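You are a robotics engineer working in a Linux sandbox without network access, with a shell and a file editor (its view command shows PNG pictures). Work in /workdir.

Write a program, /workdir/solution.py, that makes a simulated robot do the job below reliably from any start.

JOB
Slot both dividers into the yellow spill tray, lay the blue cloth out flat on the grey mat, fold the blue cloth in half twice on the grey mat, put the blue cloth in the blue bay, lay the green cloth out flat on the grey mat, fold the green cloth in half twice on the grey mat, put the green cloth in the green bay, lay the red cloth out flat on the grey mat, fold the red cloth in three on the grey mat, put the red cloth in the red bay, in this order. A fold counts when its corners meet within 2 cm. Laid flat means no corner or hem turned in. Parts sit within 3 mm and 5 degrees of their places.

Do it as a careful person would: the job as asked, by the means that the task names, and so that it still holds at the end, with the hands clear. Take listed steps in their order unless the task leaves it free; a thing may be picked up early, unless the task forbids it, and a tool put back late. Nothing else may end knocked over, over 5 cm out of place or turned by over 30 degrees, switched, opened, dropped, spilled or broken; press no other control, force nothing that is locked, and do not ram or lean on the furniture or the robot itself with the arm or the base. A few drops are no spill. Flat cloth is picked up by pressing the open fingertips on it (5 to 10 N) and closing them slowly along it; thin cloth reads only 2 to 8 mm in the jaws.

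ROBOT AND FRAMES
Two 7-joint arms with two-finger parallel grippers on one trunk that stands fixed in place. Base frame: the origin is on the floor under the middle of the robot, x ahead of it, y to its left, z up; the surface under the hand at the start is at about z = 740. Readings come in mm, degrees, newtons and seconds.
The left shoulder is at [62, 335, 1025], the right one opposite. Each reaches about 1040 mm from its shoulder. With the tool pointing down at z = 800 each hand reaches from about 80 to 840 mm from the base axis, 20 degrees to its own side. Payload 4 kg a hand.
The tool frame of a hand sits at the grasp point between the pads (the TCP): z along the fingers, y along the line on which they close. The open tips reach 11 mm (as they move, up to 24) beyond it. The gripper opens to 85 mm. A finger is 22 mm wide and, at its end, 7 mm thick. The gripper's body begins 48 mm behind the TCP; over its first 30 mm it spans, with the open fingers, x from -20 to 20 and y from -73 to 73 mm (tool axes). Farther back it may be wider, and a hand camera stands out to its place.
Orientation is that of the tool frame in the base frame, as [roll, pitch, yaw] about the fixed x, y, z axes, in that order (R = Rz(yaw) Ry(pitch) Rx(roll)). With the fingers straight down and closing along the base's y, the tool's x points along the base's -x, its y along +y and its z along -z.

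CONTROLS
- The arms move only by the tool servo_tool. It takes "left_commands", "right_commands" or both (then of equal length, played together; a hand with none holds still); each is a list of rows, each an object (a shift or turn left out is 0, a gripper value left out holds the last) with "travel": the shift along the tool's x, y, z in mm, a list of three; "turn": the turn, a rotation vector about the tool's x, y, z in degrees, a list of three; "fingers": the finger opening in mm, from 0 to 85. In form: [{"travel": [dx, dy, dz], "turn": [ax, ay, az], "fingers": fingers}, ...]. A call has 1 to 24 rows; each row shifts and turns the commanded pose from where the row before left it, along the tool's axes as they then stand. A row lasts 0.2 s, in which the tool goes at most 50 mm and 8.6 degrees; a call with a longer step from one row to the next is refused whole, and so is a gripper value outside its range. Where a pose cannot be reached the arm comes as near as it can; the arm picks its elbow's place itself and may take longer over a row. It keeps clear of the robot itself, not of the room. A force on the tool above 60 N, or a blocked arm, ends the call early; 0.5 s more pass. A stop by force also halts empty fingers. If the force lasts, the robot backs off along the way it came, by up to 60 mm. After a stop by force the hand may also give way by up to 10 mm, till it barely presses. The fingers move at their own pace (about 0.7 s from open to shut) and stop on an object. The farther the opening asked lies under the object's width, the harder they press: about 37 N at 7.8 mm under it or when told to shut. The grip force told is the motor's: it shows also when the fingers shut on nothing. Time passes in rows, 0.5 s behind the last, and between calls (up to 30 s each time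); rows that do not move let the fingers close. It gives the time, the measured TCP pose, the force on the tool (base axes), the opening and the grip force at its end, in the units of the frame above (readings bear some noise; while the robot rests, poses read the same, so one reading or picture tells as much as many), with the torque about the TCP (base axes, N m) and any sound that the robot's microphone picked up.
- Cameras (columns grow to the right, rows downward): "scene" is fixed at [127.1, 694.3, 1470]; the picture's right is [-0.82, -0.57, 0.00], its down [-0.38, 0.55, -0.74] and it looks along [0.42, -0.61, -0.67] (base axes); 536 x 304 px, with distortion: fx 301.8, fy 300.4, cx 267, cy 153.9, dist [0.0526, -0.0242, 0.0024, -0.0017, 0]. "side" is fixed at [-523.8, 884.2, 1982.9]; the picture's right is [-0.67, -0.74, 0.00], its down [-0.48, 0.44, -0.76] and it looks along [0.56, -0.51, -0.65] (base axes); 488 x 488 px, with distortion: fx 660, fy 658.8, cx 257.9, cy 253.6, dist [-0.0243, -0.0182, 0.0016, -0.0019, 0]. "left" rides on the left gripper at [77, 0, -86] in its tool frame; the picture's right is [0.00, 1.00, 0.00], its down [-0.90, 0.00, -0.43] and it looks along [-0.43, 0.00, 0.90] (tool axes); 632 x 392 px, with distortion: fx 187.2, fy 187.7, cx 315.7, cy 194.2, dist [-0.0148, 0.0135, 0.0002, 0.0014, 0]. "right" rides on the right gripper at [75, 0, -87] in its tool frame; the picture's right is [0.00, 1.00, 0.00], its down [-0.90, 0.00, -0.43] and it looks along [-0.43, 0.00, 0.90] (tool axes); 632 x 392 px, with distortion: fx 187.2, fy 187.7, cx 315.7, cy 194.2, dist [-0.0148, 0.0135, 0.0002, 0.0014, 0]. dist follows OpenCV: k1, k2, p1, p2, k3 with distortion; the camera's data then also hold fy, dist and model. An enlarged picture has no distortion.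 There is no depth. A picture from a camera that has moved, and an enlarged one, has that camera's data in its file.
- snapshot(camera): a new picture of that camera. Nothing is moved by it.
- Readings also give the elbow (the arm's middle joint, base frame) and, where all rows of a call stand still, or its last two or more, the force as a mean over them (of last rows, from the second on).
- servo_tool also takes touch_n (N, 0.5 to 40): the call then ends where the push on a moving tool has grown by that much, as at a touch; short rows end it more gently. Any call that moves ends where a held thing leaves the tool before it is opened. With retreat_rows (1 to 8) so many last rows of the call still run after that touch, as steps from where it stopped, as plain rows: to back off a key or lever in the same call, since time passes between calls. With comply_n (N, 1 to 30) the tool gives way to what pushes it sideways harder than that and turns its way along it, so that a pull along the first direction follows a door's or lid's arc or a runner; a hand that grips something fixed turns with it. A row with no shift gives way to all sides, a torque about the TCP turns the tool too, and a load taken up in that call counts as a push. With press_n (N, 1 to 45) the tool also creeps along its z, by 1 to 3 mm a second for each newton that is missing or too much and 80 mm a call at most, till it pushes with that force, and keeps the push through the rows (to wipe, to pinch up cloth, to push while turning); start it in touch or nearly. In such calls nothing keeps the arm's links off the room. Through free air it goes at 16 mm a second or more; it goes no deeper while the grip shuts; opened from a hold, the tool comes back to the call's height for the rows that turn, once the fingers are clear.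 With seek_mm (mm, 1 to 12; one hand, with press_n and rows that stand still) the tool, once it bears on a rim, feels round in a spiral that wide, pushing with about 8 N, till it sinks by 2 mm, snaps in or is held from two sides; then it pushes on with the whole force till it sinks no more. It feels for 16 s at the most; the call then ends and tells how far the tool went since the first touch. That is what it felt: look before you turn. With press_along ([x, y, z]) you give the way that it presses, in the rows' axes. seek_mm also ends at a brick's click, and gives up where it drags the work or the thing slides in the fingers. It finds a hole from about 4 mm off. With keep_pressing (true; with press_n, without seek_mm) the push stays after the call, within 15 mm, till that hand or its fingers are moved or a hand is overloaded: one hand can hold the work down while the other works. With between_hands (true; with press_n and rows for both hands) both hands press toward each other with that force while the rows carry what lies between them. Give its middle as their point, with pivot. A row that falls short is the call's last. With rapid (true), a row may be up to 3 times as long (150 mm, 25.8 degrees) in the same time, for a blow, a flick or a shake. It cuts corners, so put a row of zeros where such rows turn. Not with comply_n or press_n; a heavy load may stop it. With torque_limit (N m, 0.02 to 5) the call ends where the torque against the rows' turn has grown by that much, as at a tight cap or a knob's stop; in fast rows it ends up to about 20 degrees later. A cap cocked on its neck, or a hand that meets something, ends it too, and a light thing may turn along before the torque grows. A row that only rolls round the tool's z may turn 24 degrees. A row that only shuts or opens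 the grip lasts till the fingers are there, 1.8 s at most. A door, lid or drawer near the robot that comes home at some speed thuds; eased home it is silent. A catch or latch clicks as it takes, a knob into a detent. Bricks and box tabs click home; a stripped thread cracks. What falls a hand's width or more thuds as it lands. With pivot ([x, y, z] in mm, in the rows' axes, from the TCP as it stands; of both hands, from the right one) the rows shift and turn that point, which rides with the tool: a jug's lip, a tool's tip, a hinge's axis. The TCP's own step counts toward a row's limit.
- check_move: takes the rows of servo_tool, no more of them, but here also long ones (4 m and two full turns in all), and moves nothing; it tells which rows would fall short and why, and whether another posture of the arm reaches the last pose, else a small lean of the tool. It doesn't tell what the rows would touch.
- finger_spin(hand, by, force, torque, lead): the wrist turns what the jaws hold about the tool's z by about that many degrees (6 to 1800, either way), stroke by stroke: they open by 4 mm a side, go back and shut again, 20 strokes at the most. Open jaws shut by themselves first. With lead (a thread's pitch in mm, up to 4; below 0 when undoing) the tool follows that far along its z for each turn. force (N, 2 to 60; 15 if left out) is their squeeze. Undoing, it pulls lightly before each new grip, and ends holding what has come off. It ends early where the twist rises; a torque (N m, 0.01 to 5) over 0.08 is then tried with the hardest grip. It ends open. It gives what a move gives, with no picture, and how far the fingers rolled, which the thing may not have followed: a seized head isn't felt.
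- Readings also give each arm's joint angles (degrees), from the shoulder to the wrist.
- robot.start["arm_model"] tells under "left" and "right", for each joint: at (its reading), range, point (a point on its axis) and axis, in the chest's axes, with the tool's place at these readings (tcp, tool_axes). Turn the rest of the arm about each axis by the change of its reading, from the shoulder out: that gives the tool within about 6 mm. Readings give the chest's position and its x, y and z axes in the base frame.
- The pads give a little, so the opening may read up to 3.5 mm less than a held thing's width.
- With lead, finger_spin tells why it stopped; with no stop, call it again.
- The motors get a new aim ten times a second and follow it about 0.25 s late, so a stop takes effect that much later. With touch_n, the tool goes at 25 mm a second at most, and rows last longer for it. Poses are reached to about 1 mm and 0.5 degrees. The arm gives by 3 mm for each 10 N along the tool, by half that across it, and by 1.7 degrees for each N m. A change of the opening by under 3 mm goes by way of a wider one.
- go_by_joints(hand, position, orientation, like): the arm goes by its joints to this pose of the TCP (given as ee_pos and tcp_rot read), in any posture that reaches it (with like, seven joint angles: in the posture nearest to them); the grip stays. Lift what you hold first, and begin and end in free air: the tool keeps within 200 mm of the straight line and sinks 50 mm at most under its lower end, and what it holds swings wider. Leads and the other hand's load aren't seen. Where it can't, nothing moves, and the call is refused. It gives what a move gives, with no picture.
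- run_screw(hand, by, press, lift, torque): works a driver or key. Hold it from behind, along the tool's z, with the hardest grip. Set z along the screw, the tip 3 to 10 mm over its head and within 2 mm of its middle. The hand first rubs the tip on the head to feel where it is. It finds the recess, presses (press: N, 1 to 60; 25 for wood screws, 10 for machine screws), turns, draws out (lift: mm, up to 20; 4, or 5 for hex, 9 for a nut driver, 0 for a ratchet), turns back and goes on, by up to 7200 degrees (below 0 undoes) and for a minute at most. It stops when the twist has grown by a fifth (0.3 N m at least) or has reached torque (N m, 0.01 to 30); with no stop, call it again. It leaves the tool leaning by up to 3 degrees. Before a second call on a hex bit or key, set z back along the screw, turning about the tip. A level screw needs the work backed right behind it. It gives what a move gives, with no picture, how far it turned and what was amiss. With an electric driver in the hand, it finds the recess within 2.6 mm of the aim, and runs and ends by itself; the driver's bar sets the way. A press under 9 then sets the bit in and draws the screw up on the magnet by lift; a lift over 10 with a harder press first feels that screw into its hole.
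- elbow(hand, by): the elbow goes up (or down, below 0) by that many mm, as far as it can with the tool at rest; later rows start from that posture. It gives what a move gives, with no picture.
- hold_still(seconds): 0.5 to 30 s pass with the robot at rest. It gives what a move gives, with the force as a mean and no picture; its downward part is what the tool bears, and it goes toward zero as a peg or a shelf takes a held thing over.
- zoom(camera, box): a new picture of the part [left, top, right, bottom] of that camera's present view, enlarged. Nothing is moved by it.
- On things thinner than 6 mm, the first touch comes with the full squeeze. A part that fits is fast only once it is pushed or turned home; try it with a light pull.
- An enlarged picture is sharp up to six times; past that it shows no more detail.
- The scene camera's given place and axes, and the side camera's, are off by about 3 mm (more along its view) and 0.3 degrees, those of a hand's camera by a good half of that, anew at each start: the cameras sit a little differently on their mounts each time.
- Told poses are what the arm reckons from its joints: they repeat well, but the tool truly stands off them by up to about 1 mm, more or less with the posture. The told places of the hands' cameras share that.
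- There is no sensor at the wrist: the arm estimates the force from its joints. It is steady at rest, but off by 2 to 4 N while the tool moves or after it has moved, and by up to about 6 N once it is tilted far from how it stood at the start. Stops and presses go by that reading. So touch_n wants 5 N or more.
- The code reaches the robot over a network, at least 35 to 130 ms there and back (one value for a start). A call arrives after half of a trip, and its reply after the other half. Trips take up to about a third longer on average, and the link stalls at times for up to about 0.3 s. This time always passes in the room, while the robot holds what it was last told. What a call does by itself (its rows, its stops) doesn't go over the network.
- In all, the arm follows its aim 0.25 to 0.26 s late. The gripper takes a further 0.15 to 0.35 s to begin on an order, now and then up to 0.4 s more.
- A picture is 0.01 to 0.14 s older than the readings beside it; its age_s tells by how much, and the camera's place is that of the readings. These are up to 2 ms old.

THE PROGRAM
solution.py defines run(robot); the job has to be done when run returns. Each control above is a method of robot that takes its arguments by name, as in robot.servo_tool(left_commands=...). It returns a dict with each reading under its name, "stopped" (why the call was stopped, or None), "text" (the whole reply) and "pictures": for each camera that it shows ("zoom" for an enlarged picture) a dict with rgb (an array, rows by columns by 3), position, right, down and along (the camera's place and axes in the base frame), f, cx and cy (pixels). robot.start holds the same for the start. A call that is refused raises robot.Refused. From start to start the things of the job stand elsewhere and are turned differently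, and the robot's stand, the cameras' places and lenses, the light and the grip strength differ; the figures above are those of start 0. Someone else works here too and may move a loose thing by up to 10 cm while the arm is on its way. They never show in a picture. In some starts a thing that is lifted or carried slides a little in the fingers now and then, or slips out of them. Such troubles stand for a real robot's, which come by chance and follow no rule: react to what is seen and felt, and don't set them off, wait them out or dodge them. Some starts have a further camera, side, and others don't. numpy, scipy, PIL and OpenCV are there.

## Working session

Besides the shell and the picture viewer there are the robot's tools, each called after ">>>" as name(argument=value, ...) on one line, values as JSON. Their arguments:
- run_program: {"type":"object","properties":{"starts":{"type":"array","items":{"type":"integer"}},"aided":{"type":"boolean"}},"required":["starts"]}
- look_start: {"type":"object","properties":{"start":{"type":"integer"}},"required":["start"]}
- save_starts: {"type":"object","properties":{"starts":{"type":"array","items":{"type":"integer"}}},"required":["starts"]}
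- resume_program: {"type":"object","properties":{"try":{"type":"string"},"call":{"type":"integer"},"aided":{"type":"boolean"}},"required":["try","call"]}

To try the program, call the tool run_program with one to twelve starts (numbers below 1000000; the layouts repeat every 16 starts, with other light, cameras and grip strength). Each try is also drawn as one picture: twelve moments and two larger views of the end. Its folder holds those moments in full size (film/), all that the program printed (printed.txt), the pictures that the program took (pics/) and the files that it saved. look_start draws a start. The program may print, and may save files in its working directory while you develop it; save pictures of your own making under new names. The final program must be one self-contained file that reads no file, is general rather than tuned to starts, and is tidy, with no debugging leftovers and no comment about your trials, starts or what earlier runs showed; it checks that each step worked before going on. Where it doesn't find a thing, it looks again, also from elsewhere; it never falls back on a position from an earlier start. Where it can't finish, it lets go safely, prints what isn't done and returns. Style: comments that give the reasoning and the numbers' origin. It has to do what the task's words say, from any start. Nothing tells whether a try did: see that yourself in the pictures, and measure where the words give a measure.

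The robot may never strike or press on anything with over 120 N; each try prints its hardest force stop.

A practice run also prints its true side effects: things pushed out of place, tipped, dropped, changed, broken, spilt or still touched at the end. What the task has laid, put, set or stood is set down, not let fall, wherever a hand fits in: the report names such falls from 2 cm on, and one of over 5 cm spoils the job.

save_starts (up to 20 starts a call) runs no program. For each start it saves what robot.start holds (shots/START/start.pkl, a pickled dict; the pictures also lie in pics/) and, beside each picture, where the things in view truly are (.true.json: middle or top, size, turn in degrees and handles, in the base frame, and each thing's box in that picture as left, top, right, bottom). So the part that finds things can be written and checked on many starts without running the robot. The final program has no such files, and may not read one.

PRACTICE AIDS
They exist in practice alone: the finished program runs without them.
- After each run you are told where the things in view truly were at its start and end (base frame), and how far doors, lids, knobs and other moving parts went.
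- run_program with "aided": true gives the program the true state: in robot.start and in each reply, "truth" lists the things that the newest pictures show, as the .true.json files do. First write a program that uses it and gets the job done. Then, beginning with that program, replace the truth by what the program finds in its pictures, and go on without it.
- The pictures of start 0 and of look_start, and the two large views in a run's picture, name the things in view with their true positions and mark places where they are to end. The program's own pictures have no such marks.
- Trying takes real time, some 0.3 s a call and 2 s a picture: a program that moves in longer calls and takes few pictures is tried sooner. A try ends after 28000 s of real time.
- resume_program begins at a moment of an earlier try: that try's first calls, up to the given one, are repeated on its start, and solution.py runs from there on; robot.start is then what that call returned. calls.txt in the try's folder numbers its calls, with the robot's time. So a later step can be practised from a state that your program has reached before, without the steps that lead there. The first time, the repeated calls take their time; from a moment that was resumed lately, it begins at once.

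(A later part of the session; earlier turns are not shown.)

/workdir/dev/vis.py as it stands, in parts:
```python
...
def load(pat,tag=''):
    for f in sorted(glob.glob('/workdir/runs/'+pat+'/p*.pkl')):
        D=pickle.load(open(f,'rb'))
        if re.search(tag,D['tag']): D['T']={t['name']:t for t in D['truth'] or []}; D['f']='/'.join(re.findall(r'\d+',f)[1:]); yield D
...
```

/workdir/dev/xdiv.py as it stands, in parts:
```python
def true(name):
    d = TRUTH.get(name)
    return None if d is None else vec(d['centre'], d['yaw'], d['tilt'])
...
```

```bash
cd /workdir; cat dev/c_see.py dev/e_div.py
```

```text
# ---------------------------------------------------------------- seeing rigid things

def box(size):
    """The corners of a box about the middle of its base."""
    return np.array(list(itertools.product((-0.5, 0.5), (-0.5, 0.5), (0, 1)))) * size


def block(place, size, foot):
    """The corners of an upright box at (x, y, heading)."""
    return vec(place[:2], foot) + box(size) @ turn_about(UP, place[2]).T


def darkness(pic):
    return -np.log(pic['rgb'].max(-1).astype(np.float32) + 15)


def fit_outline(pic, image, solid, guess, reaches=(10, 4, 2), contrast=0.2):
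    """Fit the silhouette of a convex solid to the places where the image falls off most steeply,
    sought within the reaches (mm). solid(parameters) gives its corners. Returns the parameters and
    the share of the outline that the picture bears out."""
    image = cv2.GaussianBlur(image.astype(np.float32), (0, 0), 0.6)
    scale = pic['f'] / ((solid(guess).mean(0) - pic['position']) @ pic['along'])
    for reach in np.maximum(scale * vec(reaches), 2):
        uv = project(pic, solid(guess))
        hull = cv2.convexHull(uv.astype(np.float32), returnPoints=False)[:, 0]
        spots = [(i, j, t) for i, j in zip(hull, np.roll(hull, -1))
                 for t in np.linspace(0.1, 0.9, int(np.clip(norm(uv[i] - uv[j]) / 5, 6, 50)))]
        first, second, share = (np.array(column) for column in zip(*spots))

        def outline(parameters):
            corners = solid(parameters)
            return project(pic, corners[first] + share[:, None] * (corners[second] - corners[first]))

        out = np.array([-normal(unit(run)) for run in uv[second] - uv[first]])
        steps = np.arange(-reach - 1.5, reach + 1.6, 0.125)
        grid = (outline(guess)[:, None] + steps[:, None] * out[:, None]).astype(np.float32)
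        profiles = cv2.remap(image, grid[..., 0], grid[..., 1], cv2.INTER_CUBIC, borderMode=cv2.BORDER_REPLICATE)
        falls = profiles[:, :-24] - profiles[:, 24:]
        found = outline(guess) + steps[12 + falls.argmax(1)][:, None] * out
        sharp = (falls.max(1) > contrast) & ((found > 1) & (found < vec(image.shape[::-1]) - 2)).all(1)
        if sharp.sum() < 12:
            return guess, 0.
        # The slight pull toward the guess settles what the picture leaves open.
        fit = optimize.least_squares(lambda p, guess=guess: vec(((outline(p) - found) * out).sum(1)[sharp], 0.05 * (p - guess)),
                                     guess, loss='cauchy', f_scale=reach / 4)
        guess = fit.x
    return guess, np.sum(np.abs(fit.fun[:sharp.sum()]) < max(1.2 * scale, 1)) / len(sharp)


def table_plan(pic, z, cell):
    """As much as the picture shows of what lies within the arms' reach."""
    coarse = Plan(pic, (100, -700), (1100, 750), z, 20.)
    return Plan(pic, coarse.xy[coarse.seen].min(0) - 40, coarse.xy[coarse.seen].max(0) + 40, z, cell)


def largest_patch(plan, mask, least, most=np.inf):
    """The points of the mask's largest patch that covers between so many square mm, or None."""
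    labels = ndimage.label(mask & plan.seen)[0]
    sizes = np.bincount(labels.ravel(), minlength=2)[1:] * plan.cell ** 2
    sizes[sizes > most] = 0
    return plan.xy[labels == sizes.argmax() + 1] if sizes.max() > least else None


def yellowness(pic):
    return np.clip(colour_strength(pic['rgb'], 'yellow'), 0, 1)


def spot_tray(pic):
    """The (x, y, heading) of as much of the tray as is in view, or None."""
    plan = table_plan(pic, RIM, 2.)
    # The closing bridges the dividers.
    points = largest_patch(plan, ndimage.binary_closing(plan.map(yellowness(pic)) > 0.5, iterations=6), 15000)
    if points is None:
        return None
    corners = cv2.boxPoints(cv2.minAreaRect(points.astype(np.float32)))
    return vec(corners.mean(0), wrap(heading(corners[1] - corners[0]), 90))


def fit_tray(pic, guess):
    """The tray's (x, y, heading) and how much higher than the table the picture makes it stand, and the share borne out."""
    def corners(p):
        # The rim overhangs the walls by 4 mm.
        return np.vstack([block(p, vec(TRAY, 0), RIM + p[3]), block(p, vec(TRAY - 8, 0), TABLE + p[3])])

    return fit_outline(pic, yellowness(pic), corners, vec(guess, 0), (14, 7, 4, 2))


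def spot_mat(pic):
    """The middle of the mat's top, or None: a rectangle whose four sides are all darker than the table beside them."""
    plan = table_plan(pic, MAT_TOP, 3.)
    grey = plan.map(darkness(pic))
    plain = ndimage.binary_erosion(plan.seen & (plan.map(np.abs(tints(pic['rgb'])).max(-1)) < 0.3), iterations=2)
    sides = []
    for axis, side in itertools.product((0, 1), (-1, 1)):
        step = np.clip(np.roll(grey, side, 1 - axis) - np.roll(grey, -side, 1 - axis), -0.1, 0.1) * plain
        step = ndimage.uniform_filter1d(step, int(MAT[1 - axis] / plan.cell), axis)
        sides.append(ndimage.maximum_filter1d(np.roll(step, -side * round(MAT[axis] / 2 / plan.cell), 1 - axis), 3, 1 - axis))
    guess = vec(plan.xy[np.unravel_index(np.sum(sides, 0).argmax(), grey.shape)], 0, 0)
    place, share = fit_outline(pic, darkness(pic), lambda p: block(p, vec(MAT, 0), MAT_TOP + p[3]), guess, contrast=0.07)
    return vec(place[:2], MAT_TOP + place[3]) if share > 0.45 and abs(place[3]) < 15 else None


def spot_cloth(pic, colour, keep_out):
    """About where the cloth lies, or None."""
    plan = table_plan(pic, TABLE + 10, 3.)
    mask = ndimage.binary_closing(plan.map(colour_strength(pic['rgb'], colour)) > 0.42) & ~keep_out(plan.xy)
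    points = largest_patch(plan, mask, 3000, 1.3 * np.prod(CLOTHS[colour]))
    return None if points is None else (points.min(0) + points.max(0)) / 2


def fit_divider(pic, length, guess, foot):
    # Its faces are lit unlike each other; clipped, they look alike.
    dark = darkness(pic)
    return fit_outline(pic, np.minimum(dark, np.median(dark) + 0.8), lambda p: block(p, vec(length, THICK, HIGH), foot), guess, contrast=0.12)


def spot_divider(pic, length, keep_out):
    """The (x, y, heading) of a divider that stands on its edge, or None: a thin dark line of its length."""
    plan = table_plan(pic, TABLE + HIGH, 2.)
    dark = darkness(pic)
    thin = cv2.morphologyEx(np.where(plan.seen, plan.map(dark), dark.max()), cv2.MORPH_TOPHAT, np.ones((21, 21)))
    thin = np.clip((thin - 0.25) / 0.3, 0, 1) * plan.seen * (plan.map(np.abs(tints(pic['rgb'])).max(-1)) < 0.45)
    thin = ndimage.maximum_filter(thin, 2).astype(np.float32)
    cells = int(length / plan.cell) - 6
    line = np.zeros((5, cells + 42), np.float32)
    # What goes on beyond either end counts against it, and so does what cannot be seen there.
    line[2] = vec([-0.6 / 15] * 15, [0] * 6, [1 / cells] * cells, [0] * 6, [-0.6 / 15] * 15)
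    found = []
    for angle in np.arange(-90, 90, 1.5):
        turned = ndimage.rotate(line, -angle, order=1)
        scores = cv2.filter2D(thin, -1, turned) + cv2.filter2D((~plan.seen).astype(np.float32), -1, np.minimum(turned, 0))
        at = np.unravel_index(np.where(keep_out(plan.xy), 0, scores).argmax(), scores.shape)
        found.append((scores[at], *plan.xy[at], angle))
    score, *guess = max(found)
    if score < 0.6:
        return None
    # In the stand it is 5 mm above the table; the height between serves for both.
    place, share = fit_divider(pic, length, vec(guess), TABLE + 2)
    return place if share > 0.3 else None


def fit_held_divider(pic, length, pos, rot):
    """The origin and axes of a divider that lies in the plane between the fingers, or None."""
    upright = rot @ np.diag([1., -1., -1.])

    def placed(p, points):
        return pos + (vec(p[0], 0, p[1]) + points @ turn_about([0, 1, 0], p[2]).T) @ upright.T

    def rim(margin):
        u, v = np.linspace(-0.45, 0.45, 16) * length, np.linspace(0.2, 0.8, 6) * HIGH
        return np.array([(a, 0, b) for a in u for b in (-margin, HIGH + margin)] + [(a * (length / 2 + margin), 0, b) for a in (-1, 1) for b in v])

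    guesses = np.array(list(itertools.product(range(-28, 53, 4), range(-56, -19, 4), np.arange(-21, 22, 1.5), [0])))
    dark = darkness(pic)
    inside, outside = (sample(pic, np.array([placed(p, points) for p in guesses]), dark)[0] for points in (rim(-4), rim(4)))
    guess = guesses[np.clip(inside - outside, -0.4, 0.4).sum(1).argmax()]
    fit, share = fit_outline(pic, dark, lambda p: placed(p, box(vec(length + p[3], THICK, HIGH))), guess, (6, 4, 2), 0.15)
    return (placed(fit, np.zeros(3)), upright @ turn_about([0, 1, 0], fit[2])) if share > 0.5 and abs(fit[3]) < 7 else None


# ---------------------------------------------------------------- dividers

class Divider:
    """A plate that stands on its edge. Its own frame has its origin in the middle of the lower
    edge, x along it and z up. The right hand holds it from above, the camera toward +x."""

    def __init__(self, rig, room, name, length, slot, turn, hold, dip):
        self.rig, self.room, self.name, self.length = rig, room, name, length
        self.slot, self.turn, self.hold, self.dip = vec(slot), turn, hold, dip
        self.in_hand = None

    def locate(self, near):
        rig, room = self.rig, self.room
        for place in room.search(lambda pic: spot_divider(pic, self.length, room.over_tray), near):
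            room.present('right', rig.view_pose('right', vec(place[:2], TABLE + HIGH), 300, 0))
            pic = rig.close_up('right', block(place, vec(self.length + 60, 60, HIGH), TABLE))
            place, share = fit_divider(pic, self.length, place, TABLE + 2)
            if share > 0.3:
                return place
        raise Trouble('the %s is not to be seen' % self.name)

    def still_there(self, place):
        """From right above: whether the upper edge shows as a dark line where it is expected."""
        pic = self.rig.wide_view('right')
        e = along(place[2])
        grid = place[:2] + np.arange(-0.45, 0.45, 0.01)[:, None, None] * self.length * e + np.arange(-24, 25)[:, None] * normal(e)
        dark, seen = sample(pic, np.dstack([grid, np.full(grid.shape[:2], TABLE + 2 + HIGH)]), darkness(pic))
        line = dark[:, 20:29].max(1) - dark.min(1)
        return np.mean(line[seen.all(1)] > 0.35) > 0.8

    def take(self, place, check=True):
        """Grip it with the fingertips 13 mm above the table, lift it over the other divider, and bring it above the tray."""
        rig, room = self.rig, self.room
        # Far off, the hand has to lean; the plate then tips with the closing fingers.
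        for lean, side in itertools.product(range(0, 40, 4), sorted((place[2], place[2] + 180), key=lambda s: abs(wrap(s - 60)))):
            rot = hand_down(side, lean, wrap(side + 90, 180))
            pos = vec(place[:2] - self.hold * along(side), TABLE + 13) - TIP * rot[:, 2]
            if rig.reaches('right', pos + 65 * UP, rot):
                break
        else:
            raise Trouble('the %s is out of reach' % self.name)
        above = pos - 60 * rot[:, 2] + 5 * UP if lean < 10 else pos + vec(20 * -rot[:2, 2], 62)
        room.travel({'right': (above, rot)}, {'right': 22})
        if check and not self.still_there(place):
            return False
        if not rig.move({'right': (pos, rot)}, step=10, touch_n=10):
            rig.set_fingers(['right'], 0)
            if self.holding():
                height = FLOOR + HIGH + 20 + 13 + TIP
                waypoint = vec(room.in_tray(vec(130, -30)), height)
                rig.follow({'right': [(vec(pos[:2], height), rot), (waypoint, hand_down(side)), self.show_pose()]}, 25)
                return self.holding()
        rig.set_fingers(['right'], 22)
        rig.move({'right': (above, rot)})
        return False

    def holding(self):
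        return 2 < self.rig.gap('right') < 7

    def show_pose(self):
        """Lengthwise above the tray's right half, 12 mm over the height of a slotted divider."""
        return vec(self.room.in_tray(vec(-self.hold, -60)), FLOOR + HIGH + 12 + 13 + TIP), hand_down(self.room.tray[2])

    def gauge(self):
        """See from the side how it sits in the fingers, where it can slide and tip in its own plane.
        The tray in the same picture makes up for that camera's error. Tells whether the tray is where it was."""
        rig, room = self.rig, self.room
        rig.move({'right': self.show_pose()}, step=25)
        pos, rot = rig.pos('right'), rig.rot('right')
        for elevation in (35, 45, 28):
            rig.move({'left': rig.side_view('left', vec(room.tray[:2], RIM + 20), -90, elevation, 400)}, fingers={'left': 85})
            pic = rig.close_up('left', block(room.tray, vec(TRAY + 20, 110), TABLE))
            seen, share = fit_tray(pic, room.tray)
            error = vec(seen[:2] - room.tray[:2], seen[3])
            settled = share > 0.4 and norm(error) < 16 and abs(seen[2] - room.tray[2]) < 1
            found = fit_held_divider(dict(pic, position=pic['position'] - error * settled), self.length, pos, rot)
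            if found:
                origin, axes = found
                self.in_hand = axes.T @ (pos - origin), axes.T @ rot
                rig.move({'left': room.park('left')})
                return settled
        raise Trouble('the %s is not to be seen in the hand' % self.name)

    def tool_pose(self, forward, aside, z, dip):
        """The hand's pose with the plate shifted from its slots, its lower edge at z and its front end dipped."""
        axes = turn_about(UP, self.room.tray[2] + self.turn)
        origin = vec(self.room.in_tray(self.slot), z) + axes @ vec(forward, aside, 0)
        axes = axes @ turn_about([0, 1, 0], dip)
        return origin + axes @ self.in_hand[0], axes @ self.in_hand[1]

    def insert(self, aside):
        """The plate has 1 mm of play at each end, and the slots' chamfers only guide it sideways. So the
        front end goes in first, a little short, and is pushed to the back of its slot; then the rear end is clear."""
        rig = self.rig
        level = RIM + 2.5 - self.length / 2 * np.radians(self.dip)
        rig.move({'right': self.tool_pose(-2.5, aside, FLOOR + HIGH + 10, self.dip)}, step=25)
        way = [self.tool_pose(forward, aside, z, dip) for forward, z, dip in (
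            (-2.5, level, self.dip), (3, level, self.dip), (3, level - 9, self.dip), (2.5, level - 16, 0), (2.5, FLOOR - 1, 0))]
        rig.move({'right': way}, step=4, touch_n=12)
        if rig.pos('right')[2] < way[-1][0][2] + 7:
            rig.set_fingers(['right'], 22)
            rig.move({'right': (rig.pos('right') + 60 * UP, None)})
            return True
        rig.move({'right': (vec(rig.pos('right')[:2], self.show_pose()[0][2]), None)}, step=12)
        return False

    def press_home(self):
        """Push on the upper edge with the shut fingers. The height at which they stop tells whether it is down."""
        rig = self.rig
        side = self.room.tray[2] + self.turn
        point = self.room.in_tray(self.slot) + 2.5 * along(side) - min(self.hold, 25) * along(side)
        rig.move({'right': (vec(point, FLOOR + HIGH + TIP + 25), hand_down(side))}, fingers=0)
        touched = rig.move({'right': (vec(point, FLOOR + HIGH + TIP - 8), None)}, step=3, touch_n=12)
        above = rig.pos('right')[2] - TIP - FLOOR - HIGH
        rig.move({'right': (rig.pos('right') + 60 * UP, None)})
        return bool(touched) and above < 2.5

    def seen_in_tray(self):
        """Its (x, y, heading) if it stands about in its slots, and whether it is truly in them."""
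        pic, tray = self.room.find_tray()
        slot = vec(self.room.in_tray(self.slot, tray), tray[2] + self.turn)
        place, share = fit_outline(pic, 1 - yellowness(pic), lambda p: block(p, vec(self.length, THICK, HIGH), FLOOR), slot, (14, 4, 2))
        if share < 0.4:
            return None, False
        aside = (place - slot)[:2] @ normal(along(slot[2]))
        return place + self.room.tray - tray, abs(aside) + self.length / 2 * abs(np.radians(place[2] - slot[2])) < 3

    def slot_in(self):
        room, place = self.room, None
        for aside in (0, 0, 0, 0, 1.5, -1.5, 0, 3, -3):
            if self.holding():
                room.find_tray()
            elif not (self.take(self.locate(room.in_tray(vec(290, 90)))) if place is None else self.take(place, False)):
                place = None
                continue
            if not self.gauge():
                room.find_tray()
                self.gauge()
            if self.insert(aside):
                down = self.press_home()
                place, between = self.seen_in_tray()
                if down and between:
                    return
        raise Trouble('the %s does not go into its slots' % self.name)
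```

```bash
cd /workdir; python3 - <<'E'
import json,glob
f=sorted(glob.glob('shots/0/pics/*scene*.true.json'))[0]
d=json.load(open(f))
print([k for k in d])
for t in d['things']: print(t)
E
ls runs | tail -30; python3 dev/ops.py runs/034_* | cut -c1-200 | head -120
```

```text
['time_s', 'things']
{'name': 'long divider', 'centre': [787.0, -132.0, 760.0], 'size': [340.0, 16.0, 40.0], 'yaw': -90.0, 'tilt': 0, 'foot_top_z': [740.0, 780.0], 'box': [233, 90, 273, 129]}
{'name': 'short divider', 'centre': [673.0, -217.0, 765.0], 'size': [164.0, 4.0, 40.0], 'yaw': -84.0, 'tilt': 0, 'foot_top_z': [745.0, 785.0], 'box': [274, 97, 293, 124]}
{'name': 'blue cloth', 'centre': [387.0, 435.0, 757.0], 'corners': [[501.0, 435.0, 748.0], [359.0, 516.0, 762.0], [309.0, 440.0, 747.0], [398.0, 325.0, 743.0]], 'top_z': 795.0, 'own_corners': [[378.0, 500.0, 741.0], [314.0, 404.0, 743.0], [398.0, 325.0, 743.0], [471.0, 517.0, 741.0]], 'lies_open': 0.36, 'box': [191, 239, 271, 309]}
{'name': 'grey mat', 'top': [425.0, 60.0, 741.0], 'size': [330.0, 300.0], 'yaw': -90.0}
{'name': 'blue bay', 'top': [369.0, -222.0, 744.0], 'size': [164.0, 167.0], 'yaw': -90.0}
{'name': 'green cloth', 'centre': [704.0, 400.0, 755.0], 'corners': [[760.0, 340.0, 753.0], [756.0, 462.0, 742.0], [620.0, 463.0, 741.0], [600.0, 391.0, 743.0]], 'top_z': 788.0, 'own_corners': [[713.0, 438.0, 741.0], [775.0, 392.0, 741.0], [700.0, 462.0, 773.0], [620.0, 463.0, 741.0]], 'lies_open': 0.26, 'box': [135, 184, 191, 236]}
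{'name': 'green bay', 'top': [540.0, -222.0, 744.0], 'size': [164.0, 167.0], 'yaw': -90.0}
{'name': 'red cloth', 'centre': [686.0, 115.0, 758.0], 'corners': [[771.0, 69.0, 741.0], [664.0, 231.0, 742.0], [611.0, 129.0, 760.0], [754.0, 19.0, 741.0]], 'top_z': 790.0, 'own_corners': [[669.0, 129.0, 741.0], [765.0, 20.0, 742.0], [666.0, 57.0, 781.0], [664.0, 231.0, 742.0]], 'lies_open': 0.27, 'box': [213, 141, 245, 183]}
{'name': 'red bay', 'top': [455.0, -374.0, 744.0], 'size': [132.0, 338.0], 'yaw': -90.0}
{'name': 'spill tray', 'centre': [455.0, -290.0, 757.0], 'size': [312.0, 350.0, 34.0], 'yaw': -90.0, 'tilt': 0, 'foot_top_z': [740.0, 774.0], 'box': [282, 89, 379, 162]}
{'name': 'divider stand', 'centre': [694.0, -214.0, 748.0], 'size': [140.0, 70.0, 17.0], 'yaw': -84.0, 'tilt': 0, 'foot_top_z': [740.0, 757.0], 'box': [264, 102, 293, 124]}
033_start0
033_start1
033_start10
033_start11
033_start2
033_start3
033_start4
033_start5
033_start6
033_start7
033_start8
033_start9
034_start0
034_start1
034_start10
034_start11
034_start2
034_start3
034_start4
034_start5
034_start6
034_start7
034_start8
034_start9
035_start9
036_start9
037_start9
038_start9
039_start9
040_start9

== 034_start0 ['250.8']  begin blue  > 0.36;
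   lay232 R8L2 2.9,8.8@2,3:22,23 s217 r2.0,1.6 > 0.97 z 1 9 9 5 | 247 257 252 258 m 2 2 2 4;
   lay225W R2L2 2.0,2.3@1,0:17,23 r0.0,1.6 > 0.94 z 15 3 7 1 | 239 262 246 248 m 13 4 2 1;
   lay231W R2L2 2.3,2.3@2,3:18,21 r1.6,1.6 > 0.95 z 1 2 10 13 | 251 246 255 257 m 6 2 3 4;
   lay224W L8R2 2.3,2.3@0,3:20,16 r1.6,2.0 > 0.98 z 10 1 7 8 | 253 256 253 256 m 5 3 8 4;
   lay221W L8R2 2.3,2.9@2,3:17,18 r2.0,2.3 > 0.96 z 1 4 11 10 | 257 243 257 251 m 3 5 15 2;
   lay227W L2R2 2.9,2.3@1,0:19,18 r2.3,1.6 > 0.97 z 10 15 6 4 | 258 255 246 257 m 19 2 6 1 !TROUBLE time;
== 034_start1 ['262.0']  begin green  > 0.27;
   lay145 NOPLAN >;
   lay232 NOPLAN >;
   single L0 3.2@3:16 > 0.39;
   lay327 L0R0 3.2,2.6@0,3:15,36 s292 > 0.46;
   lay211 L2R2 1.9,2.6@1,2:7,37 s218 r1.6,2.6 > 0.87 | 229 255 230 256 m 9 12 1 4;
   lay216W L2R2 2.9,3.2@1,2:23,15 r1.9,2.6 > 0.87 | 255 217 256 234 m 3 9 3 4;
   lay216 L2R2 2.6,2.9@0,3:20,22 s217 r1.6,1.6 > 0.97 z 12 4 2 18 | 258 248 257 249 m 7 3 0 1;
   lay227W L2R2 8.0,2.6@1,2:14,22 r1.9,0.0 > 0.88 | 239 253 222 258 m 5 15 0 1;
   lay225 L2R2 2.6,2.6@0,3:19,24 s224 r1.6,1.6 > 0.96 z 12 9 3 13 | 258 248 259 245 m 11 2 3 1 !TROUBLE time;
== 034_start10 ['256.5']  begin green  > 0.27;
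   single L0 2.3@3:19 > 0.67;
   lay198 L8R2 2.3,2.3@1,0:24,22 s225 r0.0,1.6 > 0.92 z 12 26 1 1 | 242 240 238 262 m 6 13 1 12;
   lay233W R2L2 2.1,2.1@3,2:17,18 r1.6,1.6 > 0.98 z 1 1 11 21 | 255 242 260 259 m 2 4 3 3;
   lay228W L2R2 2.3,2.3@1,2:20,16 r1.6,1.6 > 0.95 z 11 13 13 1 | 258 252 252 251 m 2 9 2 4;
   lay228W L2R2 2.3,2.1@0,3:16,14 r1.6,1.6 > 0.98 z 10 1 2 1 | 257 252 257 255 m 5 3 11 1;
   lay224W R2L2 2.3,2.1@0,1:21,19 r1.6,1.6 > 0.98 z 9 9 7 11 | 255 257 259 256 m 0 4 1 11;
   lay225W L2R2 2.1,2.3@2,1:20,15 r0.0,1.6 > 0.89 | 260 222 250 250 m 14 5 1 13 !TROUBLE time;
== 034_start11 ['222.8']  begin red  > 0.25;
   lay232 L2R2 3.3,2.3@3,1:23,18 s330 r2.6,0.0 > 0.5;
   lay173 R2L2 2.6,4.3@0,3:21,32 s179 r1.7,3.6 > 0.68;
   lay245 R2L2 2.3,2.0@0,1:21,25 s252 r1.7,1.7 > 0.93 z 12 4 1 1 | 249 306 257 265 m 11 8 8 4;
   lay225W R2L2 2.3,2.0@1,2:20,20 r2.0,1.7 > 0.99 z 1 8 13 10 | 255 295 256 298 m 2 4 6 3;
   fold2 L3R3 2.6,30.4 r1.3,0.0 > 0.73 z 1 8 20 10 d 101 237 250 255 | e 272 258 !TROUBLE red cloth is not folded;
== 034_start2 ['256.7']  begin red  > 0.25;
   lay232 L2R2 2.4,2.8@3,1:22,18 s273 r2.4,1.5 > 0.47;
   lay356 L0R0 7.1,2.8@3,1:22,53 s300 > 0.29;
   lay356 R0L0 2.8,3.2@1,3:59,16 s283 > 0.34;
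   lay232 R8L2 2.4,2.8@2,0:21,20 s335 r0.0,3.2 > 0.44 !left hand out of reach, approached as fa;
   lay356 R0L0 1.5,2.8@2,0:17,6 s348 > 0.5;
   lay243 L2R2 2.8,3.2@3,2:19,25 s243 r2.8,2.4 > 0.86 | 298 218 281 238 m 6 5 5 13 !TROUBLE time;
== 034_start3 ['265.4']  begin blue  > 0.43;
   lay232 R8L2 2.1,2.9@2,3:23,24 s220 r0.0,2.1 > 0.86 | 247 219 257 224 m 3 7 5 2;
   lay227W R2L2 2.5,2.9@1,0:19,22 r1.5,2.1 > 0.95 z 1 9 1 12 | 256 249 258 238 m 1 3 3 8;
   lay226W L2R2 3.2,2.9@0,1:21,14 r0.0,1.5 > 0.88 | 215 241 243 262 m 3 1 8 13;
   lay226W L2R2 2.1,5.1@3,2:18,20 r2.1,1.5 > 1.0 z 1 2 10 9 | 258 257 251 259 m 4 1 6 7;
   lay227W L2R8 2.5,2.5@1,2:18,21 r2.1,1.5 > 0.87 | 229 254 218 255 m 8 4 1 4;
   lay208 L2R2 2.5,2.9@0,3:19,23 s209 r8.7,1.5 > 0.95 z 10 1 7 13 | 248 255 241 254 m 4 5 5 14 !TROUBLE time;
== 034_start4 ['242.1']  begin green  > 0.25;
   single L0 miss@3:19 > 0.26;
   single L0 miss@3:20 > 0.27;
   single L0 2.9@3:61 > 0.35;
   lay327 R0L0 2.9,2.3@3,0:60,16 s260 > 0.47;
   lay133 R16L8 3.1,2.3@3,2:23,21 s194 r0.0,0.0 > 0.72;
   lay226W L2R2 3.1,2.3@2,1:21,17 r1.6,1.6 > 0.99 z 3 1 7 2 | 257 258 254 250 m 5 12 2 4;
   lay224W L2R2 3.1,9.1@2,3:20,20 r1.6,1.6 > 0.95 z 3 12 19 11 | 256 246 243 260 m 6 3 4 6;
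   lay230W L24R8 2.9,1.6@1,0:14,16 r0.0,0.0 > 0.95 z 5 1 6 1 | 247 256 239 259 m 5 4 10 2 !TROUBLE time;
== 034_start5 ['250.7']  begin red  > 0.26;
   lay232 NOPLAN >;
   single L16 1.5@1:19 > 0.48;
   lay194 L2R8 3.6,6.0@2,3:13,36 s199 r2.4,1.5 > 0.51;
   lay224W R8L16 2.8,2.4@2,1:7,13 r0.0,0.0 > 0.52;
   lay220W R8L16 3.2,2.4@0,3:21,20 r2.4,0.0 > 0.47;
   lay211 R2L2 4.3,3.6@2,1:13,20 s217 r2.4,2.8 > 0.5;
   lay203 L8R2 2.0,2.8@0,3:15,27 s203 r1.5,2.8 > 0.49 !TROUBLE time;
== 034_start6 ['254.8']  begin blue  > 0.41;
   lay327 R24L0 4.8,2.9@2,0:41,29 s241 > 0.43;
   lay186 R2L2 1.9,3.2@1,0:21,31 s185 r1.6,2.9 > 0.43 !right hand out of reach, approached as f;
   lay327 R0L0 3.2,1.9@2,0:22,12 s311 > 0.46;
   lay179 L2R8 2.4,3.2@1,2:15,28 s188 r2.4,2.4 > 0.85;
   lay216 L2R2 2.4,2.9@0,1:23,21 s220 r1.6,2.4 > 0.96 z 12 1 12 14 | 252 249 254 255 m 2 5 6 7;
   fold2 R3L9 3.2,2.9 r1.6,2.4 > 0.5 z 9 8 6 6 d 9 19 244 246 | e 263 129 !right hand out of reach, approached as f !right hand out of reach, approached as f !TROUBLE blue cloth is not folded;
== 034_start7 ['248.5']  begin green  > 0.27;
   lay232 NOPLAN >;
   single L0 miss@3:17 > 0.27;
   lay232 NOPLAN >;
   single L0 miss@3:18 > 0.28;
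   single L0 miss@3:17 > 0.29;
   single L8 2.9@0:12 > 0.51;
   lay206 R2L2 2.9,2.4@0,3:9,63 s214 r8.4,1.9 > 0.76;
   lay219W L2R2 2.4,2.4@2,1:20,21 r0.0,1.7 > 0.94 z 19 9 6 14 | 236 244 259 257 m 12 4 4 6;
   lay229W L2R16 2.4,1.2@2,3:17,9 r1.7,0.0 > 0.45;
   lay327 L0R0 2.9,2.4@2,0:14,51 s276 > 0.35;
   lay327 R0L0 2.9,2.9@0,2:32,20 s275 > 0.38 !TROUBLE time;
== 034_start8 ['234.9']  begin red  > 0.25;
   lay232 R16L2 2.8,2.8@1,3:21,20 s302 r0.0,1.6 > 0.38;
   lay232 R2L2 2.4,8.8@1,0:15,21 s264 r2.0,1.6 > 0.87 | 304 220 289 229 m 1 11 0 25;
   lay237 R2L2 2.4,2.8@2,3:21,19 s246 r1.6,2.0 > 0.88 | 296 230 301 223 m 10 1 3 2;
   lay271W R2L2 2.4,2.4@1,0:11,10 r2.4,2.4 > 0.87 | 222 298 226 300 m 4 1 12 1;
   lay273W L2R2 3.6,3.2@0,1:16,19 r2.4,1.6 > 0.86 | 298 205 295 229 m 11 2 0 5 !TROUBLE time;
== 034_start9 ['240.2']  begin blue  > 0.41;
   lay232 R8L8 2.4,8.8@2,3:21,22 s229 r0.0,2.1 > 0.89 | 249 226 256 232 m 2 4 4 1;
   lay226W R2L2 2.4,2.1@1,0:19,23 r1.8,0.0 > 0.95 z 1 11 2 1 | 247 258 262 240 m 10 1 4 8;
   lay227W L2R2 2.4,2.8@1,2:18,18 r1.8,2.4 > 0.98 z 5 7 6 17 | 250 253 257 254 m 4 0 7 4;
   fold1 R0L0 2.8,2.1 > 0.5 z 1 16 18 1 d 6 12 242 246 | e 263 131;
   fold4 R16L3 4.5,3.5 r2.4,2.8 > 0.26 z 1 8 10 25 d 18 3d 26 | e 131 131;
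   stow R3 3.8 > 0.25 z 4 13 14 28 d 23 3d 32 | e 130 130;
```

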